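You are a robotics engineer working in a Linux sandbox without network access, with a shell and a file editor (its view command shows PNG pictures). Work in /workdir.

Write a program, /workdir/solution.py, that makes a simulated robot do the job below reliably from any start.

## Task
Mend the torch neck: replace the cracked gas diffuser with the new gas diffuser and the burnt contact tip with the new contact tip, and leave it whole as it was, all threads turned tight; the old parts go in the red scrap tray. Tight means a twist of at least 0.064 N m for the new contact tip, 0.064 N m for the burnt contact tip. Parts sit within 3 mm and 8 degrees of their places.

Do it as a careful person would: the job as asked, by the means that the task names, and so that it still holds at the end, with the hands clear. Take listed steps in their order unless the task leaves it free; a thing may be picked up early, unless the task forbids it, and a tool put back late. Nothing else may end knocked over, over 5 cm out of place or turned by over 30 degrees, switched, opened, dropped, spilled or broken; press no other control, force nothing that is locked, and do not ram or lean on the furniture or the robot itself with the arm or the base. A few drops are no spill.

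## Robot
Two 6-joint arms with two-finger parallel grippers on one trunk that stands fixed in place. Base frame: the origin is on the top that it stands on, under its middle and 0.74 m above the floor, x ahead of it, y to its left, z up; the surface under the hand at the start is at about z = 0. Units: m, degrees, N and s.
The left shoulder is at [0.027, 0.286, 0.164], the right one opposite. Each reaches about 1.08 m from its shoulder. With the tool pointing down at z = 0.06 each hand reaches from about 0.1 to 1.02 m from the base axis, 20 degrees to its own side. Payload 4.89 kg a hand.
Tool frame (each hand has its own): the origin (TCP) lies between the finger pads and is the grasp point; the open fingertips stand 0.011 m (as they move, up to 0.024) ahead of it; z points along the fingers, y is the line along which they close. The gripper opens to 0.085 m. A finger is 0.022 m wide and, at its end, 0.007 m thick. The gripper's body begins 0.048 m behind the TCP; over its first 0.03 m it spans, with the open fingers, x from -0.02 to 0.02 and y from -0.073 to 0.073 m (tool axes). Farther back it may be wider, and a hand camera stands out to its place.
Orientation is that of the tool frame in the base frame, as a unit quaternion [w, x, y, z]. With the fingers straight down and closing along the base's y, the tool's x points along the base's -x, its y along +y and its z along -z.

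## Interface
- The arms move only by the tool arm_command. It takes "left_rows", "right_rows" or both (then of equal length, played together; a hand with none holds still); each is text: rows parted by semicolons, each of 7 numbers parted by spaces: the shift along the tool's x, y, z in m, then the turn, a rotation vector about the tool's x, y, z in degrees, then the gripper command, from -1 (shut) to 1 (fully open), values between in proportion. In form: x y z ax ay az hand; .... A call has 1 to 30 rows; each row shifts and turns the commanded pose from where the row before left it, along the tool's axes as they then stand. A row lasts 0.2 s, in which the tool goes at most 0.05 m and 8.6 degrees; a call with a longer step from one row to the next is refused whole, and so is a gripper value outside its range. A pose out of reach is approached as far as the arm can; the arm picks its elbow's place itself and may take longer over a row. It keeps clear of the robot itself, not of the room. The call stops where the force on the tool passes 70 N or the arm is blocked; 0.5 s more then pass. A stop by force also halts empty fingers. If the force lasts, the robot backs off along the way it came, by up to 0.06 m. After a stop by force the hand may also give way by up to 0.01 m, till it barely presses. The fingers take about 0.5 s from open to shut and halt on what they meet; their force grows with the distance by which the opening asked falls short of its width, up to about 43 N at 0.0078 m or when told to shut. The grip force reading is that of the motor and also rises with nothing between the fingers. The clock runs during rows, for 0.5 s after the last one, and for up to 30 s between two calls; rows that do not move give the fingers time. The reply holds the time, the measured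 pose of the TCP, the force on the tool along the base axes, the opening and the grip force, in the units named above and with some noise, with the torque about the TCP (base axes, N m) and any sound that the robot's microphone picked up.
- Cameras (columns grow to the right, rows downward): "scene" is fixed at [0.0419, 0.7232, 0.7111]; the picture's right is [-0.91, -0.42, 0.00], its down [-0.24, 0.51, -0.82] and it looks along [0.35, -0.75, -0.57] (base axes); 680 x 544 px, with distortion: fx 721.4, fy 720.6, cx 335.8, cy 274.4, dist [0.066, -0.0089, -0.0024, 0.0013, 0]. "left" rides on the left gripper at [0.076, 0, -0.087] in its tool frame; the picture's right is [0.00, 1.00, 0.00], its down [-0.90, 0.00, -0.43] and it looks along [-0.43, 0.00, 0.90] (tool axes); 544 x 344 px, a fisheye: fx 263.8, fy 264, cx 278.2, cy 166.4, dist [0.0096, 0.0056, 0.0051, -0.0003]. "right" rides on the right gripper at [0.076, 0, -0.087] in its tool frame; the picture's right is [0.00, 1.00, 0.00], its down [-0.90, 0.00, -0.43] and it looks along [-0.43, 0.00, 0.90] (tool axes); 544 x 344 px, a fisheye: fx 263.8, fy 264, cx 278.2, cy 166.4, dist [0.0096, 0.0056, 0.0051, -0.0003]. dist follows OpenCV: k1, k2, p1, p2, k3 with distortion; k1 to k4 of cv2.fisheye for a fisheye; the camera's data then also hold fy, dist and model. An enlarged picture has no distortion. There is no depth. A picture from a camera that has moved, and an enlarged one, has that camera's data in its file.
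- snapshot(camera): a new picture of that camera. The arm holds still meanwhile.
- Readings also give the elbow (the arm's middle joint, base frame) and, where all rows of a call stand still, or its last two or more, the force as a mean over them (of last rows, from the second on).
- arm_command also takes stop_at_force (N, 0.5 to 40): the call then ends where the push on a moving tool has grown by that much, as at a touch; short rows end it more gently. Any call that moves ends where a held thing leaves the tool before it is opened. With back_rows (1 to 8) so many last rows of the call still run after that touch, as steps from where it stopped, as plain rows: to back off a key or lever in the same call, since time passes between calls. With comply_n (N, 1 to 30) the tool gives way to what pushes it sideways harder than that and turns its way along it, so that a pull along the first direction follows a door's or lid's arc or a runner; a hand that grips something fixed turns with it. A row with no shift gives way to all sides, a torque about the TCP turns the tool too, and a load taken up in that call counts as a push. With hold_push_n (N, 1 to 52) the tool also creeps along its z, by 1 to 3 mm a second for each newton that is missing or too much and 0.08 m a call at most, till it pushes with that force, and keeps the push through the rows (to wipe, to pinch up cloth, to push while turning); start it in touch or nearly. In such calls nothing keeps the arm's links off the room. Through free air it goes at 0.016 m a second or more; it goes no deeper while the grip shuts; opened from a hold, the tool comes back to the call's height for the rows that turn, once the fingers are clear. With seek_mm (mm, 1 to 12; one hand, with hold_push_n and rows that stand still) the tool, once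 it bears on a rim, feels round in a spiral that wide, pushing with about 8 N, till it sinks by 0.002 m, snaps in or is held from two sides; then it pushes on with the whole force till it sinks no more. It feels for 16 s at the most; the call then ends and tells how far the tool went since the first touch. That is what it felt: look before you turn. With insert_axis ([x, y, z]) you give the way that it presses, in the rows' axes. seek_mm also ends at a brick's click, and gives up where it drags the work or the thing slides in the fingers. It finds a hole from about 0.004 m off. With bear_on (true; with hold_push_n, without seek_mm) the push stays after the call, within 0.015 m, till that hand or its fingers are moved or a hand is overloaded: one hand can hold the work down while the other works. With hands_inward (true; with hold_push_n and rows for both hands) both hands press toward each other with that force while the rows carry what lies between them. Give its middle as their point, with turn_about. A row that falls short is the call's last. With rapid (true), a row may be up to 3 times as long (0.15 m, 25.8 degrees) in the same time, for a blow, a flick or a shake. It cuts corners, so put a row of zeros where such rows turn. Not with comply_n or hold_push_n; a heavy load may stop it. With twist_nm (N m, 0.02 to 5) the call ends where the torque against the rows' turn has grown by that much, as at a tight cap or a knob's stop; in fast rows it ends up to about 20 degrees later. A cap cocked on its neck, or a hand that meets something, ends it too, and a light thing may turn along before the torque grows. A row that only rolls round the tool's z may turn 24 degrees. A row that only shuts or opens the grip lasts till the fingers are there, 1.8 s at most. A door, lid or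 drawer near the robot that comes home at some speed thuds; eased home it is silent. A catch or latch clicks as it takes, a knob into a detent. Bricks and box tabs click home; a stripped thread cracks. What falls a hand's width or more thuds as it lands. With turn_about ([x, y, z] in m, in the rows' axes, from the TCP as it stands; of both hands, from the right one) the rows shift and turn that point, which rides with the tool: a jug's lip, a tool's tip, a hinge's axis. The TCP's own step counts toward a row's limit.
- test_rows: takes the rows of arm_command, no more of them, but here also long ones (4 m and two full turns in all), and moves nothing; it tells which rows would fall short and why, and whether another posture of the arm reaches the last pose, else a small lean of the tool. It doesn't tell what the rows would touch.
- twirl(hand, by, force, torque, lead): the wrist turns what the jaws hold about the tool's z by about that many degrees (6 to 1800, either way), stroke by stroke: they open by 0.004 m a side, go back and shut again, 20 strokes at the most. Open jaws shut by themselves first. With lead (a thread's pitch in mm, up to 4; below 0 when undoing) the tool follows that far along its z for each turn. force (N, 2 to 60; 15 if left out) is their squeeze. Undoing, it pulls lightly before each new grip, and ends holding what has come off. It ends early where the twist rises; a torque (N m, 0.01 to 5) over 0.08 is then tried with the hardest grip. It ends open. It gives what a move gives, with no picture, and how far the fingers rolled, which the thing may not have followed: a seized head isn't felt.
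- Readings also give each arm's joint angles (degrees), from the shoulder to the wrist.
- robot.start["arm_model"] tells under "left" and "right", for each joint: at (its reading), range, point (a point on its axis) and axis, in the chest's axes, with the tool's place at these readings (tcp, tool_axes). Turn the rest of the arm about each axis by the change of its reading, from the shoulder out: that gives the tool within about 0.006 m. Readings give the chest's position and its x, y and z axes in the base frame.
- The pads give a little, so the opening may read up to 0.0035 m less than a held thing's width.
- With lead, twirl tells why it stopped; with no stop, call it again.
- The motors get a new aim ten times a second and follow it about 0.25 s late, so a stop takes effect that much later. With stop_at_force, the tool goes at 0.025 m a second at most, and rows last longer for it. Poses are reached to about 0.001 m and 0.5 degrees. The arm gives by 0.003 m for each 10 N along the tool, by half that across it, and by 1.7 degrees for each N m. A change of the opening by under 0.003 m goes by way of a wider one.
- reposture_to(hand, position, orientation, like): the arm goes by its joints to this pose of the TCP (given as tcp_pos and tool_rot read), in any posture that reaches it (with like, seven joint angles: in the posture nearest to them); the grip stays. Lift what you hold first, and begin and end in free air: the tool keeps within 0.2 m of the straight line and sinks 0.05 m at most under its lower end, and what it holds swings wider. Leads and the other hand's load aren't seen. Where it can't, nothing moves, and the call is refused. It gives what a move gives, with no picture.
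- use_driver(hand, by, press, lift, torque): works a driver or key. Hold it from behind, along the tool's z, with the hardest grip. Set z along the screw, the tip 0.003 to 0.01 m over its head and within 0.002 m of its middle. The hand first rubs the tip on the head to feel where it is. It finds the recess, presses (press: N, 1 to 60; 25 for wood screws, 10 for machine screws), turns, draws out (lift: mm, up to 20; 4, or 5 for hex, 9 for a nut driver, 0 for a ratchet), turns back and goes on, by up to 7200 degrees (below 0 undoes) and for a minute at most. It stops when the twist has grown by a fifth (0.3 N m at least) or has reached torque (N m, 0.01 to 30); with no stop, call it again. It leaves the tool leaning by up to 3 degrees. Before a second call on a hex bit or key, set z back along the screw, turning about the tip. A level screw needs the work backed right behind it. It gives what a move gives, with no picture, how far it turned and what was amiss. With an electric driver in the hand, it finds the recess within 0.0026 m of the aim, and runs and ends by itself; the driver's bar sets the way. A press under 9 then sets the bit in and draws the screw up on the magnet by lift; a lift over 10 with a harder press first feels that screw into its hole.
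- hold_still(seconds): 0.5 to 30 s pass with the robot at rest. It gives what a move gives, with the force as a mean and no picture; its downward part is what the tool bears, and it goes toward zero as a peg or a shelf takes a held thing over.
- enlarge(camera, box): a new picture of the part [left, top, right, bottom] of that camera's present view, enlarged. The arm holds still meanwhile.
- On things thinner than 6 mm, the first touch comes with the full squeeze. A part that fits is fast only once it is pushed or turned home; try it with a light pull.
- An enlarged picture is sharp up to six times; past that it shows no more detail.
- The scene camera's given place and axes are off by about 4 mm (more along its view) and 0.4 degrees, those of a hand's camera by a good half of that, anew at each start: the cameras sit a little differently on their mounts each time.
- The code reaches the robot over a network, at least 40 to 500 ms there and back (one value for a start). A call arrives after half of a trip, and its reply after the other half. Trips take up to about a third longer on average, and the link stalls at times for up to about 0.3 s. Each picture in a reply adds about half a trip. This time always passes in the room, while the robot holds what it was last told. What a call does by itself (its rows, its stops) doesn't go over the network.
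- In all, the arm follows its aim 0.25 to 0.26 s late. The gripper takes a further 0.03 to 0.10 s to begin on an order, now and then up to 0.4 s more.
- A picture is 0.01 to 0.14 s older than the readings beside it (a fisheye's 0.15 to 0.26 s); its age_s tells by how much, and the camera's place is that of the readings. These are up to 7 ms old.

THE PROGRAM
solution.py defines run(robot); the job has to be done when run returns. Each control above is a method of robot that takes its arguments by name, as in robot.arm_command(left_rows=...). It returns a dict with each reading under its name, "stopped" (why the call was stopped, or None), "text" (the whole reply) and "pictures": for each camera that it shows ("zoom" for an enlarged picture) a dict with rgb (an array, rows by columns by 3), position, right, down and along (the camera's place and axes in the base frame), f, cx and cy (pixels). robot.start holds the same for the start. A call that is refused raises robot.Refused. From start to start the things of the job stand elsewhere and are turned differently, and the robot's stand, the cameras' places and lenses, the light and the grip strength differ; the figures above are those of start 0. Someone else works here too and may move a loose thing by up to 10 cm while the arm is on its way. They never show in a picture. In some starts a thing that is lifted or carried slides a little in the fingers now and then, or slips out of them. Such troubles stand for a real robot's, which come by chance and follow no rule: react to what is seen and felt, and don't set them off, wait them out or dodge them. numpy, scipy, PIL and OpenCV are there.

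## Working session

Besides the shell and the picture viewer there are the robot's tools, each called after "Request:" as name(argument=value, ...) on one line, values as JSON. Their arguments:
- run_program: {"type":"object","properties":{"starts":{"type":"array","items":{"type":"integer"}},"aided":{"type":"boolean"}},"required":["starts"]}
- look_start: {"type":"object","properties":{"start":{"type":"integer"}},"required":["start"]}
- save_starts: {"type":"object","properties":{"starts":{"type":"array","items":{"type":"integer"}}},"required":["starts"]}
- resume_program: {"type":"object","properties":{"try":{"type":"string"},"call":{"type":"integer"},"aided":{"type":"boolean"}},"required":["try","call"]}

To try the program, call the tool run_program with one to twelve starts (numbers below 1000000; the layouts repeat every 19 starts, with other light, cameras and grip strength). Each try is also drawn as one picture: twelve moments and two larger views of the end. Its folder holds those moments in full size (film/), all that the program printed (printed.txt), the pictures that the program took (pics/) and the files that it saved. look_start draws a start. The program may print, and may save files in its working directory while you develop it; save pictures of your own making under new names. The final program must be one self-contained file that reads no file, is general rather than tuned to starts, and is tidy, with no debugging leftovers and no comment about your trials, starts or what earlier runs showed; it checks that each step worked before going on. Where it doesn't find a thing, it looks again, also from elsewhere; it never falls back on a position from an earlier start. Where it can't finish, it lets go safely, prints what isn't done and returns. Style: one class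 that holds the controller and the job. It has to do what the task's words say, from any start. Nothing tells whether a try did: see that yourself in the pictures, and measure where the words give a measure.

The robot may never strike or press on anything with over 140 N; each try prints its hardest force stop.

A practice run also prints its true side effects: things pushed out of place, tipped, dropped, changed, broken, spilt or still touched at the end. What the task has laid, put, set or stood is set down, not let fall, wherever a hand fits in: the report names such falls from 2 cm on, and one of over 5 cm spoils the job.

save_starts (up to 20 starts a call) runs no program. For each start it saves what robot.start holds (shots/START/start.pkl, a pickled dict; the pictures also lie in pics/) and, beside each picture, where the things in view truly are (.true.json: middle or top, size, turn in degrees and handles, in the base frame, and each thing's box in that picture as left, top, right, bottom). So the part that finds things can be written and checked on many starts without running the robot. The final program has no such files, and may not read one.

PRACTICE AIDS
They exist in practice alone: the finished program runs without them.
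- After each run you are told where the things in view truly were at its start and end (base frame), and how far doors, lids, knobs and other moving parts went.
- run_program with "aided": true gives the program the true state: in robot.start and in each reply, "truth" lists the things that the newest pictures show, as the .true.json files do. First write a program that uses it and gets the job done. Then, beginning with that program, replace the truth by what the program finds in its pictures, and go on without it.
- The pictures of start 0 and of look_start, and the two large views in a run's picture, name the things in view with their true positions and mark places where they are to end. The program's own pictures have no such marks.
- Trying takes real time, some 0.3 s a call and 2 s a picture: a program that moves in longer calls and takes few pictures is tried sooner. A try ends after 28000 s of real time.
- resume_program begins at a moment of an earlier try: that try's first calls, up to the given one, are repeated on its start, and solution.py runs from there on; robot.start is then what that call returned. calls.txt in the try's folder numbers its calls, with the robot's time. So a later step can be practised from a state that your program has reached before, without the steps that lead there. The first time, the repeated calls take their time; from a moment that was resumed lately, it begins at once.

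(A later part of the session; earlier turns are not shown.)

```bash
        """The height of the held part's foot over the collar."""
        return (self.tool() @ self.hold)[2, 3] - self.collar[2]

    def holding_at(self, foot, heading):
        """The tool's pose that has the held part upright on a point."""
        tool = pose_of(foot) @ np.linalg.inv(self.hold)
        return turned(tool, (heading + 90 - bearing(tool[:3, 1])) * UP, foot)

    def grasps(self, part):
        """The ways to take a part, each a standoff and a grasp; those along its axis first."""
        shape, pose = part.shape, part.pose
        if is_standing(pose):
            headings = bearing(pose[:3, 0]) + np.arange(0, 360, 60 if shape.hexagon else 15)
            leans = [0] if self.is_on_torch(part) else [0, -12, 12, -24, 24, -36, 36]
        else:
            headings, leans = bearing(pose[:3, 2]) + np.array([0, 180]), [0, -20, 20, -45, 45]
        options = []
        for heading, lean in product(headings, leans):
            grasp = grasp_on(shape, pose, heading, lean)
            skew = skew_of(np.linalg.inv(grasp) @ head_up(shape, pose, grasp))
            cost = abs(lean) / 12 if part.colour in (BURNT, SCORCHED) else skew / 12 + 2 * (skew > 4) + 4 * (skew > 50)
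            options.append((cost, [standoff_of(shape, pose, grasp), grasp]))
        return self.ranked(options, self.obstacles(part), (shape.width + 14) * MM, middle_of(shape, pose))

    def reach_round(self, part, grasp):
        """Bring the open fingers down round a part from the standoff."""
        self.settle(standoff_of(part.shape, part.pose, grasp))
        if not self.press(grasp, 5, 0.005):
            self.settle(grasp)
        elif distance(self.tool(), grasp) > 0.005:
            raise RuntimeError(f"the fingers met something on the way to the {part.name}")

    def grip(self, part):
        self.set_fingers(0)
        if abs(self.state["right_gripper_width"] / MM - part.shape.width) > 3:
            part.pose = None
            raise RuntimeError(f"the fingers didn't close on the {part.name}")
        self.hold = np.linalg.inv(self.tool()) @ head_up(part.shape, part.pose, self.tool())
        self.hold[1, 3] -= middle_of(part.shape, self.hold)[1]
        self.held, part.pose = part, None

    def let_go(self):
        """Open the fingers and draw them clear of the part."""
        part, self.held = self.held, None
        part.pose = self.tool() @ self.hold
        self.set_fingers((part.shape.width + 12) * MM)
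        self.move(standoff_of(part.shape, part.pose, self.tool()), 0.012)

    def pick_up(self, part):
        """Take a loose part, once two looks agree on its place."""
        self.set_fingers((part.shape.width + 14) * MM)
        for _ in range(5):
            before = part.pose
            _, grasp = self.approach(self.grasps(part))
            part.pose = self.sight_resting(part, middle_of(part.shape, before), 0.012)
            if part.pose is None:
                raise RuntimeError(f"the {part.name} isn't where it was")
            shift = middle_of(part.shape, part.pose) - middle_of(part.shape, before)
            if np.linalg.norm(shift) < 0.002 and abs(part.pose[:3, 2] @ before[:3, 2]) > 0.99:
                self.reach_round(part, shifted(grasp, shift))
                self.grip(part)
                self.move(shifted(self.tool(), 0.004 * UP), 0.002)
                self.move(backed(self.tool(), 0.025), 0.008)
                return
        raise RuntimeError(f"the {part.name} doesn't keep still")

    def twirl(self, way, **options):
        """Turn the tip in (1) or out (-1) until the robot has a reason to stop; gives that reason."""
        for _ in range(5):
            reply = self.call("twirl", hand="right", by=1800 * way, lead=THREAD_PITCH_MM * way, force=25, **options)
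            if reply["stopped"]:
                break
        self.opening = 0 if reply["right_finger_force"] > 8 else reply["right_gripper_width"]
        return reply["stopped"] or "the tip turns without end"

    def take_off(self, part):
        """Take a part off the torch: the tip is unscrewed, the others are pulled."""
        self.set_fingers((part.shape.width + 14) * MM)
        self.reach_round(part, self.approach(self.grasps(part))[1])
        if part.shape is TIP:
            hold = np.linalg.inv(self.tool()) @ part.pose
            stopped = self.twirl(-1)
            part.pose = self.tool() @ hold
            if "come off" not in stopped:
                raise RuntimeError(f"the {part.name} didn't come off: {stopped}")
        self.grip(part)
        rise = self.torch_top() + CLEARANCE - self.foot_height()
        if self.press(shifted(self.tool(), rise * UP), 30 if part.shape is NOZZLE else 12, 0.004):
            self.let_go()
            raise RuntimeError(f"the {part.name} is stuck")

    def take(self, part):
        """Get a part into the hand from wherever it is."""
        if self.held is part:
            return
        if part.pose is None:
            self.find(part)
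        if self.is_on_torch(part):
            self.take_off(part)
        else:
            self.pick_up(part)

    def set_down(self, spots, leans, rise):
        """Lower the held part onto one of the spots by feel, and let go of it.

        It is stood up unless it lies too far across the fingers for that.
        """
        shape, options = self.held.shape, []
        for (rank, spot), heading, lean in product(enumerate(spots), range(0, 360, 30), leans):
            tool = self.holding_at(spot, heading) if skew_of(self.hold) < 55 else hand_pose(spot, heading)
            tool = turned(tool, lean * tool[:3, 1], spot)
            balls = balls_of(shape, tool @ self.hold)
            tool = shifted(tool, (spot - balls[:, :3].mean(0)) * [1, 1, 0])
            tool = shifted(tool, UP * (spot[2] - lowest_of(shape, tool @ self.hold)))
            options.append((0.5 * rank + abs(lean) / 12, [shifted(tool, rise * UP), shifted(tool, 0.002 * UP)]))
        above, down = self.approach(self.ranked(options, self.obstacles(), (shape.width + 12) * MM))
        self.settle(above)
        touched = self.press(shifted(down, -0.012 * UP), 3.5)
        if not touched or self.tool()[2, 3] - down[2, 3] > 0.016:
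            raise RuntimeError(f"the {self.held.name} didn't come to rest where it should")
        self.let_go()

    def put_aside(self):
        self.sight_in_hand()
        self.set_down(self.free_spots(), [0], 0.025)

    def bring_over_torch(self, part, heading):
        """Carry a part over the torch, held straight; set it down and take it anew if it isn't."""
        for _ in range(4):
            self.take(part)
            if skew_of(self.hold) < 4:
                over = self.collar + UP * (self.torch_top() + 0.02)
                self.approach([[self.holding_at(over, heading + a)] for a in (0, -30, -60)])
                if self.sight_in_hand() and skew_of(self.hold) < 4:
                    return
            self.put_aside()
        raise RuntimeError(f"the {part.name} doesn't sit straight in the fingers")

    def lower_onto_torch(self, goal, tolerance, nudges=NUDGES):
        """Lower the held part until its foot is at goal over the collar, shifting it where it bears on a rim."""
        heading, height = heading_of(self.tool()), self.torch_top() + 0.004
        for nudge in nudges:
            above = self.holding_at(self.collar + turn(heading * UP) @ nudge + height * UP, heading)
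            self.settle(above)
            self.press(shifted(above, UP * (goal - 0.004 - height)), 4, 0.002)
            if self.foot_height() < goal + tolerance:
                return
            height = self.foot_height() + 0.003
            self.move(shifted(self.tool(), 0.004 * UP), 0.002)
        raise RuntimeError(f"the {self.held.name} doesn't go on")

    def is_home(self, part, tolerance):
        """Look whether a part sits on the torch as low as it should."""
        part.pose = self.sight_on_torch(part)
        return part.pose is not None and part.pose[2, 3] - self.home_of(part)[2, 3] < tolerance

    def start_thread(self):
        """Give the held tip most of a turn under a light push; tells whether a pull then finds it caught."""
        start, foot = self.tool(), (self.tool() @ self.hold)[:3, 3]
        span = heading_of(start) - pan_of(start) + 165
        self.follow([turned(start, -a * UP, foot) for a in np.arange(8, span, 8)],
                    hold_push_n=3, twist_nm=TIGHTENING_TORQUE)
        return self.press(shifted(self.tool(), 0.004 * UP), 6, 0.0005)

    # The job

    def look_round(self):
        views = self.survey()
        if self.collar is None:
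            self.find_torch(views)
            self.calibrate()
        for part in (self.new_tip, self.new_diffuser):
            self.find(part, views)

    def remove_nozzle(self):
        self.take(self.nozzle)
        self.put_aside()

    def scrap(self, part):
        self.take(part)
        self.find_tray()
        self.set_down([self.surface_under(placed(self.tray, [x, 0, 0])) for x in (-0.022, 0.022, 0)],
                      [0, -12, 12, -24, 24], 0.038)
        self.find_tray()
        if not self.is_in_tray(part):
            raise RuntimeError(f"the {part.name} isn't in the tray")

    def fit_diffuser(self):
        part = self.new_diffuser
        self.bring_over_torch(part, 50)
        self.lower_onto_torch(DIFFUSER.seat * MM, 0.003)
        self.let_go()
        if not self.is_home(part, 0.002):
            raise RuntimeError("the new gas diffuser isn't seated")

    def fit_tip(self):
        part = self.new_tip
        self.bring_over_torch(part, pan_of(hand_pose(self.collar, 0)) + 160)
        self.lower_onto_torch(STEM_TOP - 0.002, 0.001)
        if not self.start_thread():
            raise RuntimeError("the thread of the new contact tip didn't catch")
        self.let_go()
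        part.pose[:2, 3] = self.collar[:2]
        self.reach_round(part, self.approach(self.grasps(part))[1])
        stopped = self.twirl(1, torque=TIGHTENING_TORQUE)
        self.set_fingers((TIP.width + 14) * MM)
        self.move(standoff_of(TIP, part.pose, self.tool()), 0.012)
        if not self.is_home(part, 0.001) or "torque" not in stopped:
            raise RuntimeError(f"the new contact tip isn't tight: {stopped}")

    def fit_nozzle(self):
        part = self.nozzle
        self.bring_over_torch(part, 50)
        self.lower_onto_torch(0.014, 0.003)
        self.press(shifted(self.tool(), -UP * (self.foot_height() + 0.012)), 35)
        self.let_go()
        if not self.is_home(part, 0.001):
            raise RuntimeError("the gas nozzle isn't seated")

    def back_away(self):
        """After a mishap: let things come to rest, then raise the hand with whatever comes freely."""
        self.call("hold_still", seconds=2)
        if not self.held:
            self.set_fingers(min(OPEN, max(self.state["right_gripper_width"] + 0.01, 0.03)))
        tool = self.tool()
        if tool[2, 3] < 0.3 and self.press(backed(tool, 0.06), 15, 0.005) and self.held:
            self.let_go()

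    def persevere(self, step):
        """Take a step, and take it up again after a mishap; tells whether it got done."""
        for attempt in range(6):
            try:
                if attempt:
                    self.back_away()
                step()
                return True
            except (RuntimeError, self.robot.Refused) as trouble:
                print("Trouble:", trouble)
        return False

    def mend(self):
        steps = [
            ("move the left arm aside", self.park_left_arm),
            ("find the torch and the new parts", self.look_round),
            ("take the gas nozzle off", self.remove_nozzle),
            ("scrap the burnt contact tip", lambda: self.scrap(self.old_tip)),
            ("scrap the cracked gas diffuser", lambda: self.scrap(self.old_diffuser)),
            ("fit the new gas diffuser", self.fit_diffuser),
            ("screw the new contact tip in", self.fit_tip),
            ("put the gas nozzle back on", self.fit_nozzle)]
        while steps and self.persevere(steps[0][1]):
            steps.pop(0)
        self.persevere(self.withdraw)
        print("Not done: " + "; ".join(name for name, _ in steps) if steps else "The torch neck is mended.")

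    def withdraw(self):
        if self.held:
            self.put_aside()
        self.approach([[at_height(self.tool(), max(0.34, self.tool()[2, 3]))]])


def run(robot):
    TorchMender(robot).mend()
E
cat >> src/a_model.py <<'E'


def lowest_of(shape, pose):
    """The height of a part's lowest point."""
    return min(pose[2, 3] + (z * pose[2, 2] - radius * np.hypot(*pose[:2, 2])) * MM for z, radius in shape.outer)
E
cat > src/shim.py <<'E'


# ---- dev shim
import builtins, pickle, time, traceback, sys
np.set_printoptions(precision=4, suppress=True, linewidth=200)
_f = open('out.txt', 'w')
_LOG = []
def log(*a): builtins.print(*a, file=_f, flush=True)
def print(*a): log('##', *a); builtins.print(*a)
def f1(v, n=1): return '[' + ' '.join('%.*f' % (n, x) for x in v) + ']'
_fit, _match = fit, TorchMender.match
_last = []
def fit(*a, **k):
    r = _fit(*a, **k); _last.append(r); return r
class Dev(TorchMender):
    n = 0
    T = {}
    def call(s, control, **a):
        who = [f.name for f in traceback.extract_stack()[:-1] if f.name not in ('call', 'follow', 'run', 'mend', 'persevere', '<lambda>', '<module>') and hasattr(TorchMender, f.name)]
        r = super().call(control, **a); s.n += 1
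        for t in r.get('truth', []): s.T[t['name']] = t
        if control == 'test_rows':
            if 'every row' not in r['text']: log(s.n, 'test_rows', r['text'][:160].replace('\n', ' '))
        elif control in ('snapshot', 'enlarge'):
            c = dict(list(r['pictures'].values())[0]); c['png'] = cv2.imencode('.jpg', c.pop('rgb')[..., ::-1], [cv2.IMWRITE_JPEG_QUALITY, 97])[1]
            _LOG.append(dict(tag='/'.join(who), n=s.n, cam=c, truth=r.get('truth', []), tool=s.tool(), mount=s.mount, camera=s.tool() @ s.camera, table=s.table, w=s.state['right_gripper_width'], fits=[]))
        elif control != 'hold_still':
            t = s.tool()
            log(s.n, '%.0f' % r['time_s'], '/'.join(who[-3:]), f1(t[:3, 3] * 1000), 'h%.0f l%.0f' % (heading_of(t), angle_between(-UP, t[:3, 2])), 'F', f1(r['right_force']), 'Tz %.2f' % r['right_wrist_torque'][2], 'w %.1f' % (r['right_gripper_width'] * 1000),
                ('foot %.1f' % (s.foot_height() * 1000)) if s.held else '', (r['stopped'] or '')[:90], r.get('heard') or '', r.get('fingers rolled') or '')
        return r
    def match(s, view, part, guesses, *a, **k):
        _last.clear(); t0 = time.time()
        p = _match(s, view, part, guesses, *a, **k)
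        b = max(_last, key=lambda r: r.support); t = s.T.get(part.name)
        tone = tone_at(view, s.table, part.shape, b.pose)
        e = ''
        if t and 'centre' in t: e = 'err ' + f1((middle_of(part.shape, b.pose) - t['centre']) * 1000) + ' tilt %s' % t.get('tilt')
        log('   MATCH', len(_LOG) - 1, part.name, 'OK' if p is not None else 'FAIL', 'sup', f1([r.support for r in _last], 2), f1(middle_of(part.shape, b.pose) * 1000), 'tilt %.1f' % angle_between(UP, b.pose[:3, 2]), 'tone', f1(tone, 2), e, '%.1fs' % (time.time() - t0))
        _LOG[-1]['fits'].append((part.name, b.pose, b.support, p is not None, guesses, a, k))
        return p
    def sight_in_hand(s):
        h0 = s.hold.copy(); ok = super().sight_in_hand()
        log('   HOLD', s.held.name, ok, f1(middle_of(s.held.shape, h0) * 1000), '->', f1(middle_of(s.held.shape, s.hold) * 1000), 'skew %.1f' % skew_of(s.hold))
        return ok
    def calibrate(s):
        super().calibrate(); log('   CALIB', f1(s.collar * 1000), f1(s.mount[:3, 3] * 1000), f1(turn_of(s.mount[:3, :3]), 2), 'sup %.2f' % _last[-1].support)
    def spot(s, views, fixture):
        pose, score = scan(views, s.table, fixture); log('   SCAN', fixture.colour.tone, f1(pose[:2, 3] * 1000), '%.0f' % bearing(pose[:3, 0]), '%.2f' % score)
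        return pose if score > 0.3 else None
def run(robot):
    d = Dev(robot); t0 = time.time()
    try:
        d.mend()
    except Exception:
        print(traceback.format_exc())
    print('calls', d.n, 'pics', len(_LOG), 'time', d.state['time_s'], 'real %.0f' % (time.time() - t0))
    pickle.dump(_LOG, open('log.pkl', 'wb'))
E
cat > dev.sh <<'E'
cat src/a_model.py src/b_vision.py src/c_class.py > core.py
cat core.py src/shim.py $1 > solution.py
python3 -m py_compile solution.py
E
sh dev.sh; wc -l core.py; python3 -m pyflakes core.py 2>&1 | head
```

```text
1180 core.py
python3.13: No module named pyflakes
```

Request:
run_program(starts=[190], aided=true)

```text
start 190: the program ran to its end; ended at 1472 s after 845 calls; force stops 0; side effects: none; picture: runs/021_start190/film.png
truly, at the start (base frame, m): new gas diffuser middle [0.372, 0.123, 0.011], turned 70.0 degrees; new contact tip middle [0.192, -0.014, 0.019], turned -63.0 degrees; gas nozzle middle [0.275, 0.05, 0.152], turned -90.0 degrees; burnt contact tip middle [0.275, 0.05, 0.169], turned -90.0 degrees; red scrap tray top [0.175, -0.141, 0.004], turned -63.0 degrees; leaflet middle [0.576, 0.067, 0.133], turned -107.0 degrees
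truly, at the end (base frame, m): new gas diffuser middle [0.275, 0.05, 0.146], turned 33.0 degrees; new contact tip middle [0.275, 0.05, 0.169], turned 151.0 degrees; gas nozzle middle [0.275, 0.05, 0.151], turned -109.0 degrees; cracked gas diffuser middle [0.186, -0.16, 0.015], turned -94.0 degrees; burnt contact tip middle [0.167, -0.121, 0.023], turned -91.0 degrees; red scrap tray top [0.175, -0.141, 0.004], turned -63.0 degrees; red scrap tray middle [0.175, -0.141, 0.013], turned -63.0 degrees; leaflet middle [0.576, 0.067, 0.133], turned -107.0 degrees
Trouble: the new gas diffuser doesn't go on
Trouble: the new gas diffuser doesn't go on
Trouble: the gas nozzle doesn't go on
The torch neck is mended.
calls 845 pics 38 time 1471.8 real 2026
```

```bash
cd /workdir; grep -E "MATCH|HOLD|CALIB|SCAN|##|test_rows" runs/021_start190/out.txt | cut -c1-210; sed -n 1,75p runs/021_start190/out.txt | grep -vE "MATCH|SCAN" | cut -c1-170
```

```text
   SCAN (0.95, 0.1, -0.6) [177.0 -143.0] 116 0.49
   SCAN (-0.6, 0.6, -0.4) [279.0 235.0] 0 0.62
   SCAN (-0.02, 0.04, 0.45) [492.0 91.0] -16 0.59
   SCAN (-0.4, 0.2, -0.35) [276.0 10.0] 0 0.67
   MATCH 4 gas nozzle OK sup [0.59 0.13] [278.6 50.2 151.4] tilt 0.0 tone [0.34 -0.19 -0.64] err [3.6 0.2 -0.6] tilt 0 0.3s
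   MATCH 5 gas nozzle OK sup [0.52 0.52 0.44] [276.3 51.7 149.3] tilt 0.0 tone [0.38 -0.23 -0.73] err [1.3 1.7 -2.7] tilt 0 0.2s
   MATCH 6 gas nozzle OK sup [0.71 0.71 0.25] [277.1 49.0 148.8] tilt 0.0 tone [0.37 -0.22 -0.19] err [2.1 -1.0 -3.2] tilt 0 0.3s
   MATCH 7 gas nozzle OK sup [0.54 0.55 0.55] [278.7 50.7 150.1] tilt 0.0 tone [0.44 -0.29 -0.56] err [3.7 0.7 -1.9] tilt 0 0.4s
   MATCH 8 gas nozzle OK sup [0.58 0.58 0.17] [275.5 48.0 149.4] tilt 0.0 tone [0.36 -0.22 -0.61] err [0.5 -2.0 -2.6] tilt 0 0.4s
   CALIB [275.9 49.9 113.9] [0.3 0.3 -3.4] [-0.07 0.42 -0.14] sup 0.60
   MATCH 9 new contact tip OK sup [0.57 0.57 0.56 0.35] [192.8 -13.4 19.3] tilt 0.0 tone [0.37 -0.24 -0.45] err [0.8 0.6 0.3] tilt 0 0.5s
   MATCH 10 new gas diffuser OK sup [0.80 0.21 0.20 0.25] [372.9 123.1 11.9] tilt 0.0 tone [-0.02 0.04 0.18] err [0.9 0.1 0.9] tilt 0 0.3s
   MATCH 11 gas nozzle OK sup [0.62 0.20 0.14 0.45] [276.1 50.3 240.9] tilt 0.1 tone [0.43 -0.28 -0.89] err [1.1 -0.7 0.9] tilt 0 0.6s
   HOLD gas nozzle True [-0.3 -0.0 12.8] -> [-0.4 0.2 12.4] skew 0.4
   SCAN (0.95, 0.1, -0.6) [177.0 -140.0] 116 0.78
   SCAN (0.95, 0.1, -0.6) [177.0 -140.0] 116 0.78
   SCAN (0.95, 0.1, -0.6) [177.0 -140.0] 116 0.78
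   SCAN (0.95, 0.1, -0.6) [177.0 -140.0] 116 0.81
   MATCH 16 new gas diffuser OK sup [0.70 0.26 0.25 0.22] [373.0 123.2 11.9] tilt 0.0 tone [-0.02 0.02 -0.10] err [1.0 0.2 0.9] tilt 0 0.3s
   MATCH 17 new gas diffuser FAIL sup [0.44 0.53 0.33 0.30] [277.8 51.7 188.8] tilt 2.4 tone [-0.02 0.04 -0.48] err [0.8 0.7 0.8] tilt 1 0.2s
   HOLD new gas diffuser False [-0.5 -0.0 17.5] -> [-0.5 -0.0 17.5] skew 0.2
   MATCH 18 new gas diffuser FAIL sup [0.44 0.53 0.33 0.29] [277.9 51.7 188.7] tilt 2.4 tone [-0.02 0.04 -0.47] err [0.9 0.7 0.7] tilt 1 0.2s
   HOLD new gas diffuser False [-0.5 -0.0 17.5] -> [-0.5 -0.0 17.5] skew 0.2
   MATCH 19 new gas diffuser OK sup [0.73 0.23 0.26 0.21] [379.8 139.9 11.9] tilt 0.0 tone [-0.02 0.02 -0.04] err [0.8 -0.1 0.9] tilt 0 0.2s
   MATCH 20 new gas diffuser OK sup [0.44 0.44 0.30 0.38] [275.9 49.5 190.9] tilt 2.6 tone [-0.01 0.04 -0.38] err [-0.1 -0.5 1.9] tilt 0 0.2s
   HOLD new gas diffuser True [0.0 0.0 18.5] -> [1.6 -0.0 16.2] skew 0.1
## Trouble: the new gas diffuser doesn't go on
   MATCH 21 new gas diffuser OK sup [0.59 0.55 0.52 0.32] [276.7 48.3 188.4] tilt 9.6 tone [-0.02 0.04 -0.34] err [0.7 0.3 1.4] tilt 9 0.3s
   HOLD new gas diffuser True [1.6 -0.0 16.2] -> [1.4 -0.6 17.9] skew 9.8
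   MATCH 22 new gas diffuser OK sup [0.55 0.55 0.46 0.50] [277.1 48.6 187.7] tilt 12.1 tone [-0.02 0.04 -0.43] err [1.1 0.6 0.7] tilt 9 0.2s
   HOLD new gas diffuser True [1.4 -0.6 17.9] -> [1.3 -0.6 17.7] skew 9.8
   MATCH 23 new gas diffuser OK sup [0.81 0.26 0.25 0.18] [381.3 141.4 11.9] tilt 0.0 tone [-0.02 0.02 0.00] err [1.3 -0.6 0.9] tilt 0 0.2s
   MATCH 24 new gas diffuser OK sup [0.43 0.43 0.31 0.26] [276.4 49.4 191.4] tilt 2.7 tone [-0.01 0.04 -0.41] err [0.4 0.4 1.4] tilt 0 0.2s
   HOLD new gas diffuser True [0.1 0.0 18.1] -> [0.9 -0.5 17.3] skew 2.5
## Trouble: the new gas diffuser doesn't go on
   MATCH 25 new gas diffuser OK sup [0.46 0.45 0.34 0.30] [276.6 49.3 191.0] tilt 3.1 tone [-0.02 0.04 -0.32] err [0.6 -0.7 2.0] tilt 1 0.3s
   HOLD new gas diffuser True [0.9 -0.5 17.3] -> [1.5 -0.3 16.3] skew 5.3
   MATCH 26 new gas diffuser FAIL sup [0.46 0.50 0.30 0.28] [276.4 48.9 191.5] tilt 0.6 tone [-0.01 0.04 -0.43] err [0.4 -1.1 2.5] tilt 1 0.2s
   HOLD new gas diffuser False [1.5 -0.3 16.3] -> [1.5 -0.3 16.3] skew 5.3
   MATCH 27 new gas diffuser OK sup [0.79 0.24 0.23 0.18] [382.1 140.5 11.9] tilt 0.0 tone [-0.02 0.02 -0.09] err [1.1 0.5 0.9] tilt 0 0.3s
   MATCH 28 new gas diffuser OK sup [0.74 0.24 0.26 0.21] [382.1 140.5 11.9] tilt 0.0 tone [-0.02 0.02 -0.06] err [1.1 0.5 0.9] tilt 0 0.3s
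   MATCH 29 new gas diffuser OK sup [0.46 0.48 0.33 0.26] [275.1 49.5 190.8] tilt 1.9 tone [-0.02 0.04 -0.25] err [0.1 -0.5 2.8] tilt 0 0.4s
   HOLD new gas diffuser True [0.8 0.0 17.5] -> [1.5 -0.7 15.9] skew 0.4
   MATCH 30 new gas diffuser OK sup [0.59 0.39] [275.6 50.0 146.9] tilt 0.0 tone [-0.02 0.04 0.18] err [0.6 0.0 0.9] tilt 0 0.1s
   MATCH 31 new contact tip OK sup [0.67 0.67 0.67 0.67] [193.4 -13.7 19.2] tilt 0.0 tone [0.45 -0.32 -0.51] err [1.4 0.3 0.2] tilt 0 0.4s
   MATCH 32 new contact tip OK sup [0.51 0.51 0.20 0.22] [277.6 50.7 195.9] tilt 0.3 tone [0.49 -0.40 -1.27] err [-0.4 -0.3 -0.1] tilt 0 0.4s
   HOLD new contact tip True [0.1 -0.0 14.2] -> [1.6 0.3 14.5] skew 0.5
   MATCH 33 new contact tip OK sup [0.59 0.59 0.58 0.59] [275.9 49.9 170.1] tilt 0.0 tone [0.47 -0.34 -0.59] err [0.9 -0.1 1.1] tilt 0 0.4s
   MATCH 34 gas nozzle OK sup [0.66 0.11 0.10 0.10] [340.1 -140.7 39.4] tilt 0.0 tone [0.39 -0.26 -0.70] err [1.1 0.3 0.4] tilt 0 0.8s
   MATCH 35 gas nozzle OK sup [0.49 0.21 0.39 0.27] [277.7 49.7 248.6] tilt 0.2 tone [0.45 -0.29 -0.72] err [0.7 -0.3 1.6] tilt 0 0.5s
   HOLD gas nozzle True [-0.3 -0.0 12.8] -> [-0.9 -0.2 12.3] skew 0.2
## Trouble: the gas nozzle doesn't go on
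   MATCH 36 gas nozzle OK sup [0.46 0.18 0.23 0.39] [276.0 49.5 248.8] tilt 3.4 tone [0.46 -0.30 -0.88] err [1.0 -0.5 2.8] tilt 2 0.4s
   HOLD gas nozzle True [-0.9 -0.2 12.3] -> [-0.9 -0.9 10.9] skew 3.5
   MATCH 37 gas nozzle OK sup [0.74 0.38] [275.9 49.9 152.4] tilt 0.0 tone [0.45 -0.29 -0.63] err [0.9 -0.1 1.4] tilt 0 0.3s
## The torch neck is mended.
## calls 845 pics 38 time 1471.8 real 2026
1 1 park_left_arm [499.5 -255.2 426.4] h0 l0 F [0.0 -0.2 -0.3] Tz -0.01 w 85.4    
2 8 park_left_arm [499.5 -255.4 426.4] h-0 l0 F [0.7 0.0 0.2] Tz -0.02 w 85.4    
4 10 survey/approach/move [299.9 -148.7 420.8] h0 l12 F [-0.6 0.3 0.8] Tz 0.01 w 85.4    
8 14 survey/approach/move [329.7 -140.2 418.7] h90 l12 F [-0.3 0.3 0.4] Tz 0.00 w 85.4    
12 19 survey/approach/move [299.2 150.4 419.0] h0 l12 F [0.4 0.5 0.4] Tz 0.02 w 85.4    
16 23 survey/approach/move [330.9 198.6 420.2] h90 l12 F [0.5 -0.5 0.0] Tz 0.05 w 85.4    
20 28 overlook/approach/move [275.5 41.1 331.0] h90 l0 F [0.0 0.4 0.5] Tz -0.01 w 85.4    
24 32 calibrate/approach/move [279.1 50.9 237.9] h140 l0 F [-0.5 -0.7 0.9] Tz 0.00 w 85.4    
28 38 calibrate/approach/move [295.1 70.6 253.9] h50 l22 F [0.2 0.5 -0.6] Tz 0.02 w 85.4    
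32 42 calibrate/approach/move [258.7 26.2 241.6] h50 l30 F [0.1 0.4 0.1] Tz 0.01 w 85.4    
36 47 calibrate/approach/move [278.9 51.1 234.9] h-40 l0 F [0.0 0.5 0.0] Tz 0.03 w 85.4    
   CALIB [275.9 49.9 113.9] [0.3 0.3 -3.4] [-0.07 0.42 -0.14] sup 0.60
40 51 overlook/approach/move [214.1 -29.5 241.3] h-30 l0 F [-1.0 -0.2 0.5] Tz 0.02 w 85.4    
44 56 overlook/approach/move [393.5 111.8 242.6] h-30 l0 F [-0.2 0.4 -0.6] Tz 0.03 w 85.4    
47 58 take/take_off/set_fingers [393.4 111.7 242.6] h-30 l0 F [0.0 -0.5 0.3] Tz -0.03 w 38.8    
49 60 take_off/approach/move [275.8 47.5 230.5] h-30 l0 F [-0.8 0.0 0.1] Tz 0.01 w 38.8    
50 62 reach_round/settle/move [276.8 51.5 230.1] h-30 l0 F [0.0 -0.5 0.5] Tz 0.02 w 38.8    
51 63 reach_round/settle/move [276.2 50.2 230.0] h-30 l0 F [-0.4 -1.1 0.3] Tz 0.01 w 38.8    
52 65 reach_round/settle/move [275.3 49.3 230.1] h-30 l0 F [-0.1 1.1 0.7] Tz 0.03 w 38.8    
53 67 reach_round/settle/move [277.2 49.8 229.9] h-30 l1 F [0.2 0.4 -0.7] Tz -0.01 w 38.8    
54 68 reach_round/settle/move [275.8 50.6 232.1] h-30 l0 F [0.5 0.2 -0.5] Tz 0.03 w 38.8    
55 70 reach_round/settle/move [276.5 49.5 229.3] h-30 l0 F [-0.3 -0.1 -0.3] Tz 0.01 w 38.8    
56 73 take_off/reach_round/press [275.5 50.1 164.8] h-30 l0 F [0.1 -0.2 0.1] Tz -0.01 w 38.8    
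57 75 reach_round/settle/move [276.9 49.7 166.6] h-30 l0 F [-0.1 -0.8 0.5] Tz 0.00 w 38.8    
58 77 reach_round/settle/move [275.6 49.3 166.2] h-30 l0 F [0.2 0.2 0.0] Tz 0.03 w 38.8    
59 78 reach_round/settle/move [275.0 50.2 165.0] h-30 l0 F [-0.3 -0.3 -0.2] Tz -0.04 w 38.8    
60 80 reach_round/settle/move [276.3 49.5 166.4] h-30 l0 F [0.2 0.7 0.6] Tz 0.03 w 38.8    
61 82 reach_round/settle/move [276.3 49.5 166.4] h-30 l0 F [0.0 0.1 0.1] Tz -0.01 w 38.8    
62 83 reach_round/settle/move [275.6 50.0 165.0] h-30 l0 F [0.5 -0.4 0.6] Tz 0.01 w 38.8    
63 84 take_off/grip/set_fingers [275.4 49.7 165.2] h-30 l0 F [-0.8 -2.5 0.7] Tz 0.01 w 24.8    
64 89 take/take_off/press [275.5 50.3 253.4] h-30 l0 F [0.0 -0.4 -1.2] Tz 0.01 w 24.8 foot 88.2  pop 
   HOLD gas nozzle True [-0.3 -0.0 12.8] -> [-0.4 0.2 12.4] skew 0.4
68 93 set_down/approach/move [274.4 51.2 280.0] h-30 l0 F [0.2 0.1 -0.7] Tz 0.02 w 24.8 foot 115.2   
69 95 set_down/approach/move [339.8 -141.0 281.1] h-30 l0 F [1.1 0.0 -0.1] Tz 0.01 w 24.8 foot 116.3   
70 96 set_down/approach/move [341.0 -143.3 74.1] h-30 l0 F [-0.3 0.8 -0.5] Tz 0.00 w 24.8 foot -90.7   
71 98 set_down/settle/move [338.2 -137.9 78.8] h-30 l0 F [0.3 -0.3 -1.0] Tz 0.01 w 24.8 foot -86.0   
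72 100 set_down/settle/move [339.7 -139.9 76.3] h-30 l0 F [-0.5 -0.1 -1.2] Tz 0.03 w 24.8 foot -88.5   
73 101 set_down/settle/move [339.8 -139.7 77.8] h-30 l0 F [0.0 0.6 -1.0] Tz 0.02 w 24.8 foot -87.0   
74 103 set_down/settle/move [339.8 -140.3 76.9] h-30 l0 F [-0.9 -0.2 -1.4] Tz -0.01 w 24.8 foot -87.9   
75 104 set_down/settle/move [339.2 -140.0 77.2] h-30 l1 F [0.4 -0.3 -2.1] Tz 0.00 w 24.8 foot -87.6   
76 106 set_down/settle/move [339.0 -139.9 76.3] h-30 l0 F [0.5 0.3 -0.9] Tz 0.00 w 24.8 foot -88.5   
77 110 put_aside/set_down/press [339.4 -140.9 52.2] h-30 l0 F [-0.5 -0.1 0.6] Tz 0.04 w 24.8 foot -112.6 stopped in row 15 (right hand): the force on the tool changed by 
78 111 set_down/let_go/set_fingers [339.0 -141.0 52.2] h-30 l0 F [-0.1 0.1 -1.1] Tz -0.02 w 37.3    
79 112 set_down/let_go/move [338.3 -139.7 118.4] h-30 l0 F [-0.9 0.7 1.0] Tz -0.01 w 37.3    
80 114 take/take_off/set_fingers [338.3 -139.7 118.2] h-30 l0 F [-0.1 0.1 -0.3] Tz 0.01 w 27.3    
82 115 take_off/approach/move [337.5 -142.6 277.6] h-30 l1 F [0.8 -0.5 0.0] Tz 0.02 w 27.3    
83 117 take_off/approach/move [277.4 53.2 282.5] h-60 l0 F [0.0 0.1 -0.8] Tz 0.03 w 27.3    
84 118 take_off/approach/move [275.4 49.1 225.0] h-60 l0 F [0.7 -0.6 -0.1] Tz 0.02 w 27.3    
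85 120 reach_round/settle/move [275.4 48.9 224.4] h-60 l0 F [-0.6 -0.8 0.1] Tz -0.02 w 27.3    
86 122 reach_round/settle/move [275.8 50.4 225.2] h-60 l0 F [-0.2 -0.4 0.4] Tz -0.01 w 27.3    
87 123 reach_round/settle/move [276.5 49.2 225.1] h-60 l0 F [0.1 0.9 0.0] Tz -0.01 w 27.3    
88 125 reach_round/settle/move [276.5 51.0 225.6] h-60 l0 F [0.2 -0.1 -0.1] Tz 0.02 w 27.3    
89 126 reach_round/settle/move [275.5 50.0 224.6] h-60 l0 F [0.3 0.2 -0.3] Tz 0.01 w 27.3    
90 128 reach_round/settle/move [275.5 50.0 225.0] h-60 l0 F [-0.6 -0.1 0.1] Tz 0.00 w 27.3    
91 130 take_off/reach_round/press [276.3 50.4 185.8] h-60 l0 F [-0.4 -0.4 0.5] Tz -0.01 w 27.3    
92 132 reach_round/settle/move [275.8 50.0 185.1] h-60 l0 F [0.0 0.6 -0.4] Tz 0.01 w 27.3    
93 195 take/take_off/twirl [274.7 49.9 188.2] h200 l1 F [-0.3 -0.1 -0.9] Tz 0.01 w 22.0    -980.0
94 239 take/take_off/twirl [274.5 49.8 194.6] h200 l1 F [-0.1 -0.2 -1.1] Tz 0.02 w 14.1  it has come off its thread and is still held  -540.0
95 240 take_off/grip/set_fingers [274.6 49.8 194.5] h200 l1 F [-1.0 -0.1 -0.9] Tz -0.03 w 14.1    
96 241 take/take_off/press [274.6 49.7 203.4] h200 l1 F [0.4 0.0 -0.4] Tz 0.00 w 14.1 foot 56.7   
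98 245 overlook/approach/move [178.5 -120.6 241.1] h90 l0 F [0.6 -0.3 -1.6] Tz -0.02 w 14.1 foot 94.4   
102 249 set_down/approach/move [167.1 -120.7 76.0] h120 l0 F [0.2 -0.1 0.3] Tz -0.03 w 14.1 foot -70.7   
```

```bash
cd /workdir && cat e9.py e11.py | cut -c1-240; ls runs/016_start0 runs/017_start0 runs/018_start0; head -60 runs/018_start0/out.txt | cut -c1-200
```

```text
def G(w): return w/0.0425-1
def run(robot):
    b=B(robot); h='right'; b.show(h,'start',robot.start); b.truth(robot.start,['new con'])
    b.grip(h,-1)
    for i in range(14):
        o=b.call('arm_command',right_rows='0 0 0 0 0 0.5 -1;'+';'.join(['0 0 0 0 0 0 -1']*8)); b.show(h,'roll',o); b.truth(o,['new con'] if i%3==0 else [])
    for i in range(6):
        o=b.call('arm_command',right_rows='0 0 0 0 0 3 -1;'+';'.join(['0 0 0 0 0 0 -1']*8)); b.show(h,'roll',o); b.truth(o,['new con'] if i%3==0 else [])
    b.grip(h,G(0.03)); b.sync(h); p=b.pose(h)[0]; b.move(h,p+[0,0,0.05]); b.quiet=True
    rng=np.random.default_rng(0)
    for mode in ('one','slow','pad','dither'):
        out=[]
        for k in range(8):
            tgt=p+[0,0,0.05]+rng.normal(0,0.003,3); b.sync(h); b.move(h,tgt); seq=[]
            for i in range(5):
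                P,R=b.pose(h); e=tgt-P; seq.append(np.linalg.norm(e[:2])*1000); d=R.T@e
                rows={'one':[[*d,0,0,0,0]],'slow':[[*d/5,0,0,0,0]]*5,'pad':[[*d*0.6,0,0,0,0]]+[[0]*7]*3,'dither':[[*(d+[0,0,-0.003]),0,0,0,0],[0,0,0,0,0,0,0]]+[[0,0,0.001,0,0,0,0]]*3}[mode]
                b.call('arm_command',right_rows=b.txt(rows))
            seq.append(np.linalg.norm((tgt-b.pose(h)[0])[:2])*1000); out.append(seq)
        print(mode,'mean',f1(np.mean(out,0),2),'best so far',f1(np.minimum.accumulate(out,1).mean(0),2))
import cv2
def G(w): return w/0.0425-1
def run(robot):
    b=B(robot); h='right'; b.quiet=True; log=[]
    
    p=b.pose('left')[0]; a0=np.degrees(np.arctan2(p[1]-0.42,p[0]-0.06)); b.move('left',[p[0],p[1],0.5])
    for a in np.linspace(a0,140,12):
        o=b.move('left',[0.06+0.32*np.cos(np.radians(a)),0.42+0.32*np.sin(np.radians(a)),0.58],down(a-a0)); print(a,b.pose('left')[0],o['left_joint angles'],o['left_elbow'],o['stopped'])
    b.move(h,[0.33,-0.12,0.4])
    c=robot.start['pictures']['scene']; P=np.array([0.33,-0.12,0.13]); a=P+[0,0,0.06]-c['position']; a/=np.linalg.norm(a)
    z=np.array([0,0,-1.]); z=z-a*(a@z); z/=np.linalg.norm(z)
    for tag,R in (('side',np.column_stack([np.cross(-a,z),-a,z])),('front',np.column_stack([a,np.cross(z,a),z]))):
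        for w in (0.085,0.03):
            b.move(h,P,R,G(w),wait=3); b.move(h,P,R,G(w),wait=1); p,Rm=b.pose(h); print(tag,p-P,b.st['right_gripper_width'])
            u,v=b.proj(c,p-Rm[:,2]*0.11); o=b.call("enlarge",camera="scene",box=[int(u-150),0,int(u+150),240]); cc=dict(o['pictures']['zoom']); cc['png']=cv2.imencode('.png',cc.pop('rgb')[...,::-1])[1]
            log.append(dict(tag=tag,cam=cc,pose=(p,Rm),w=b.st['right_gripper_width']))
    pickle.dump(log,open('log.pkl','wb'))
runs/016_start0:
calls.txt
film
film.png
out.txt
pics
printed.txt
solution.py

runs/017_start0:
calls.txt
film
film.png
log.pkl
out.txt
pics
printed.txt
solution.py

runs/018_start0:
calls.txt
film
film.png
log.pkl
out.txt
pics
printed.txt
solution.py
-31.55294134902788 [0.3342 0.2522 0.5794] [6.7, -15.4, 0.0, 66.3, 51.1, 89.9, 6.7] [-0.0534, 0.4276, 0.5744] None
-15.957219408207163 [0.3673 0.3321 0.5798] [-8.9, -15.3, 0.0, 66.0, 50.4, 89.8, 6.8] [-0.0476, 0.3971, 0.5729] None
-0.36149746738644595 [0.3799 0.4166 0.5782] [-24.5, -15.5, 0.0, 66.5, 50.8, 89.6, 6.8] [-0.0433, 0.3673, 0.576] None
15.23422447343427 [0.3706 0.5024 0.5789] [-39.7, -15.4, 0.0, 66.4, 51.0, 89.8, 7.0] [-0.022, 0.3423, 0.577] None
30.829946414254987 [0.3352 0.5842 0.58  ] [-55.5, -15.5, 0.0, 66.3, 51.0, 90.0, 6.8] [-0.0004, 0.3214, 0.5747] None
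46.4256683550757 [0.2792 0.6511 0.5794] [-71.7, -15.7, 0.0, 66.5, 50.8, 89.6, 6.4] [0.0276, 0.3073, 0.5721] None
62.021390295896424 [0.2106 0.7033 0.581 ] [-87.0, -15.1, 0.0, 65.6, 50.3, 89.7, 6.4] [0.0624, 0.308, 0.5751] None
77.61711223671715 [0.1304 0.7338 0.5812] [-102.1, -15.0, 0.0, 65.5, 50.3, 89.9, 6.9] [0.0936, 0.312, 0.5752] None
93.21283417753786 [0.0433 0.739  0.5801] [-118.1, -15.3, 0.0, 65.9, 50.3, 89.6, 6.6] [0.1192, 0.3231, 0.574] None
108.80855611835857 [-0.0427  0.7222  0.5792] [-133.8, -15.5, 0.0, 66.2, 50.6, 89.7, 6.6] [0.1413, 0.3431, 0.5734] None
124.40427805917928 [-0.1211  0.6831  0.5803] [-149.5, -15.6, 0.0, 66.2, 50.7, 89.8, 6.3] [0.163, 0.3665, 0.5722] None
140.0 [-0.1831  0.6249  0.5807] [-165.0, -15.5, 0.0, 65.9, 50.2, 89.8, 6.6] [0.1697, 0.395, 0.5749] None
side [-0.0002 -0.0009  0.0031] 0.0852
side [-0.0002 -0.0009  0.0031] 0.0301
front [0.     0.0001 0.0001] 0.0854
front [0.     0.0001 0.0001] 0.0304
```

```bash
cd /workdir && grep -n "HOLD new gas diffuser True \[0.0" runs/021_start190/out.txt; awk '/HOLD new gas diffuser True \[0.0/{p=1} p{print; n++} n>60{exit}' runs/021_start190/out.txt | cut -c1-150
```

```text
168:   HOLD new gas diffuser True [0.0 0.0 18.5] -> [1.6 -0.0 16.2] skew 0.1
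   HOLD new gas diffuser True [0.0 0.0 18.5] -> [1.6 -0.0 16.2] skew 0.1
211 406 lower_onto_torch/settle/move [277.4 51.3 188.8] h50 l0 F [0.8 -0.6 0.0] Tz -0.03 w 18.4 foot 47.7   
212 408 lower_onto_torch/settle/move [277.4 51.4 188.9] h50 l0 F [0.7 -0.4 -0.5] Tz -0.02 w 18.4 foot 47.8   
213 409 lower_onto_torch/settle/move [276.5 50.0 189.9] h50 l0 F [0.4 -0.3 -0.3] Tz 0.02 w 18.4 foot 48.7   
214 411 lower_onto_torch/settle/move [276.4 51.2 189.4] h50 l0 F [-0.7 0.4 -0.1] Tz 0.02 w 18.4 foot 48.3   
215 413 lower_onto_torch/settle/move [278.1 51.6 189.4] h50 l0 F [0.3 0.2 0.0] Tz -0.02 w 18.4 foot 48.3   
216 414 lower_onto_torch/settle/move [277.0 51.5 189.4] h50 l0 F [0.2 -0.7 0.3] Tz 0.01 w 18.4 foot 48.2   
217 416 fit_diffuser/lower_onto_torch/press [276.4 51.2 187.8] h50 l0 F [-0.3 0.3 0.5] Tz -0.01 w 18.4 foot 46.6 stopped in row 3 (right hand): the fo
218 417 fit_diffuser/lower_onto_torch/move [277.1 50.6 191.4] h50 l0 F [-0.2 0.0 -1.0] Tz 0.01 w 18.4 foot 50.2   
219 418 lower_onto_torch/settle/move [276.8 52.9 191.4] h50 l0 F [-1.2 0.3 -0.1] Tz 0.02 w 18.4 foot 50.3   
220 420 lower_onto_torch/settle/move [277.5 51.9 190.9] h50 l0 F [0.1 -0.2 0.0] Tz 0.00 w 18.4 foot 49.8   
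221 422 fit_diffuser/lower_onto_torch/press [278.2 52.1 187.8] h50 l0 F [0.5 -0.6 0.1] Tz -0.01 w 18.4 foot 46.7 stopped in row 4 (right hand): the fo
222 423 fit_diffuser/lower_onto_torch/move [278.3 52.1 191.7] h50 l0 F [0.1 0.2 -0.2] Tz 0.01 w 18.4 foot 50.6   
223 424 lower_onto_torch/settle/move [276.9 51.7 190.2] h50 l0 F [0.0 0.0 0.2] Tz 0.00 w 18.4 foot 49.0   
224 426 lower_onto_torch/settle/move [276.0 52.1 190.7] h50 l1 F [-0.4 0.4 0.1] Tz -0.01 w 18.4 foot 49.5   
225 428 lower_onto_torch/settle/move [276.9 52.5 191.2] h50 l0 F [0.3 -0.4 0.5] Tz 0.04 w 18.4 foot 50.1   
226 429 lower_onto_torch/settle/move [276.6 51.6 190.7] h50 l0 F [0.8 0.1 -0.2] Tz 0.02 w 18.4 foot 49.5   
227 431 lower_onto_torch/settle/move [276.0 52.3 190.5] h50 l0 F [0.5 -0.7 0.1] Tz -0.01 w 18.4 foot 49.4   
228 433 lower_onto_torch/settle/move [276.1 52.3 190.5] h50 l0 F [-0.1 -1.0 -1.0] Tz -0.03 w 18.4 foot 49.4   
229 434 fit_diffuser/lower_onto_torch/press [277.2 52.5 187.7] h50 l0 F [0.3 0.3 -0.3] Tz 0.03 w 18.4 foot 46.6 stopped in row 3 (right hand): the for
230 435 fit_diffuser/lower_onto_torch/move [277.5 52.4 192.2] h50 l0 F [0.4 -1.2 -0.3] Tz -0.03 w 18.4 foot 51.1   
231 437 lower_onto_torch/settle/move [275.7 51.1 191.4] h50 l0 F [0.5 -0.4 -0.2] Tz -0.03 w 18.4 foot 50.2   
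232 438 lower_onto_torch/settle/move [275.4 51.3 190.3] h50 l0 F [0.1 0.7 0.0] Tz 0.02 w 18.4 foot 49.2   
233 440 lower_onto_torch/settle/move [275.3 51.3 190.3] h50 l0 F [0.1 -0.2 -0.9] Tz -0.01 w 18.4 foot 49.2   
234 442 lower_onto_torch/settle/move [277.4 51.6 191.1] h50 l0 F [-0.6 0.6 0.3] Tz -0.03 w 18.4 foot 49.9   
235 443 lower_onto_torch/settle/move [275.4 51.2 191.1] h50 l0 F [0.6 -0.1 -0.1] Tz 0.03 w 18.4 foot 49.9   
236 445 lower_onto_torch/settle/move [275.9 51.2 190.9] h50 l1 F [0.3 0.7 0.9] Tz -0.04 w 18.4 foot 49.7   
237 446 fit_diffuser/lower_onto_torch/press [276.2 51.1 187.5] h50 l1 F [0.3 -0.4 0.0] Tz -0.01 w 18.4 foot 46.3 stopped in row 3 (right hand): the fo
238 448 fit_diffuser/lower_onto_torch/move [275.7 51.0 191.3] h50 l1 F [0.5 -0.2 0.0] Tz -0.02 w 18.4 foot 50.1   
239 449 lower_onto_torch/settle/move [277.1 50.6 189.8] h50 l0 F [-0.7 -0.5 -0.4] Tz 0.01 w 18.4 foot 48.7   
240 451 lower_onto_torch/settle/move [276.6 50.2 191.9] h50 l0 F [-0.2 -0.3 1.1] Tz 0.02 w 18.4 foot 50.7   
241 452 lower_onto_torch/settle/move [275.5 50.2 189.5] h50 l0 F [-0.3 0.1 0.7] Tz 0.02 w 18.4 foot 48.3   
242 454 lower_onto_torch/settle/move [275.8 51.0 190.5] h50 l0 F [-0.7 0.2 0.6] Tz -0.01 w 18.4 foot 49.4   
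243 456 lower_onto_torch/settle/move [276.1 49.8 190.6] h50 l0 F [0.5 0.1 -0.1] Tz -0.03 w 18.4 foot 49.5   
244 457 lower_onto_torch/settle/move [276.6 49.9 190.6] h50 l0 F [0.6 0.4 0.3] Tz 0.01 w 18.4 foot 49.4   
245 459 fit_diffuser/lower_onto_torch/press [276.7 50.1 188.0] h50 l0 F [-0.2 0.0 0.2] Tz 0.02 w 18.4 foot 46.8 stopped in row 4 (right hand): the for
246 460 fit_diffuser/lower_onto_torch/move [277.1 50.2 191.8] h50 l0 F [0.5 -0.1 -1.1] Tz -0.01 w 18.4 foot 50.6   
247 462 lower_onto_torch/settle/move [277.2 50.2 190.5] h50 l0 F [-0.4 0.7 0.3] Tz -0.02 w 18.4 foot 49.4   
248 463 lower_onto_torch/settle/move [277.3 50.2 190.5] h50 l0 F [0.5 -0.3 -0.1] Tz 0.01 w 18.4 foot 49.4   
249 465 lower_onto_torch/settle/move [277.1 50.1 190.5] h50 l0 F [0.1 0.6 -0.4] Tz 0.01 w 18.4 foot 49.3   
250 466 lower_onto_torch/settle/move [277.0 50.2 192.6] h50 l1 F [-0.1 0.7 -0.3] Tz 0.01 w 18.4 foot 51.4   
251 468 lower_onto_torch/settle/move [277.2 49.3 190.4] h50 l0 F [0.2 -0.1 -0.6] Tz 0.00 w 18.4 foot 49.3   
252 470 lower_onto_torch/settle/move [277.9 49.4 190.4] h50 l0 F [0.5 0.0 -0.2] Tz -0.03 w 18.4 foot 49.2   
253 471 fit_diffuser/lower_onto_torch/press [277.7 50.3 187.8] h50 l0 F [-0.8 0.9 0.5] Tz -0.01 w 18.4 foot 46.6 stopped in row 4 (right hand): the fo
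254 472 fit_diffuser/lower_onto_torch/move [277.7 50.2 191.6] h50 l0 F [0.4 0.8 0.1] Tz 0.00 w 18.4 foot 50.4   
255 474 lower_onto_torch/settle/move [278.7 50.6 191.3] h50 l0 F [0.1 0.7 -0.4] Tz -0.04 w 18.4 foot 50.2   
256 476 lower_onto_torch/settle/move [277.6 50.2 191.2] h50 l0 F [-0.2 0.0 -1.1] Tz 0.03 w 18.4 foot 50.0   
257 477 lower_onto_torch/settle/move [278.5 51.1 189.9] h50 l0 F [0.5 0.1 0.2] Tz 0.00 w 18.4 foot 48.8   
258 479 lower_onto_torch/settle/move [278.1 51.4 191.4] h50 l0 F [0.0 0.3 -0.1] Tz -0.03 w 18.4 foot 50.2   
259 481 lower_onto_torch/settle/move [278.4 51.0 191.4] h50 l0 F [0.7 0.6 -0.8] Tz 0.01 w 18.4 foot 50.3   
260 482 lower_onto_torch/settle/move [277.5 50.5 190.4] h50 l0 F [-0.1 -0.2 -0.5] Tz 0.01 w 18.4 foot 49.2   
261 484 fit_diffuser/lower_onto_torch/press [277.5 50.6 187.6] h50 l0 F [0.2 -0.1 0.3] Tz 0.04 w 18.4 foot 46.4 stopped in row 4 (right hand): the for
262 485 fit_diffuser/lower_onto_torch/move [277.4 50.4 191.4] h50 l0 F [-0.5 -0.4 1.0] Tz 0.01 w 18.4 foot 50.2   
263 486 lower_onto_torch/settle/move [278.9 53.1 191.3] h50 l0 F [0.9 -0.9 -0.1] Tz 0.00 w 18.4 foot 50.2   
264 488 lower_onto_torch/settle/move [278.9 52.7 190.2] h50 l0 F [-0.4 -0.1 -0.1] Tz -0.02 w 18.4 foot 49.1   
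265 490 lower_onto_torch/settle/move [278.0 51.8 190.0] h50 l0 F [0.0 -0.2 0.4] Tz -0.01 w 18.4 foot 48.9   
266 491 lower_onto_torch/settle/move [278.7 53.3 190.7] h50 l0 F [0.5 -0.3 -0.5] Tz 0.04 w 18.4 foot 49.6   
267 493 lower_onto_torch/settle/move [277.8 52.9 191.1] h50 l0 F [-0.5 -0.4 -0.5] Tz 0.01 w 18.4 foot 49.9   
268 495 lower_onto_torch/settle/move [277.9 53.1 191.1] h50 l0 F [0.3 0.2 0.7] Tz 0.01 w 18.4 foot 50.0   
269 496 fit_diffuser/lower_onto_torch/press [277.8 52.8 187.8] h50 l0 F [0.1 -0.5 0.0] Tz -0.03 w 18.4 foot 46.7 stopped in row 4 (right hand): the fo
270 497 fit_diffuser/lower_onto_torch/move [277.6 54.1 192.2] h50 l0 F [-1.0 1.0 -0.7] Tz 0.02 w 18.4 foot 51.1   
```

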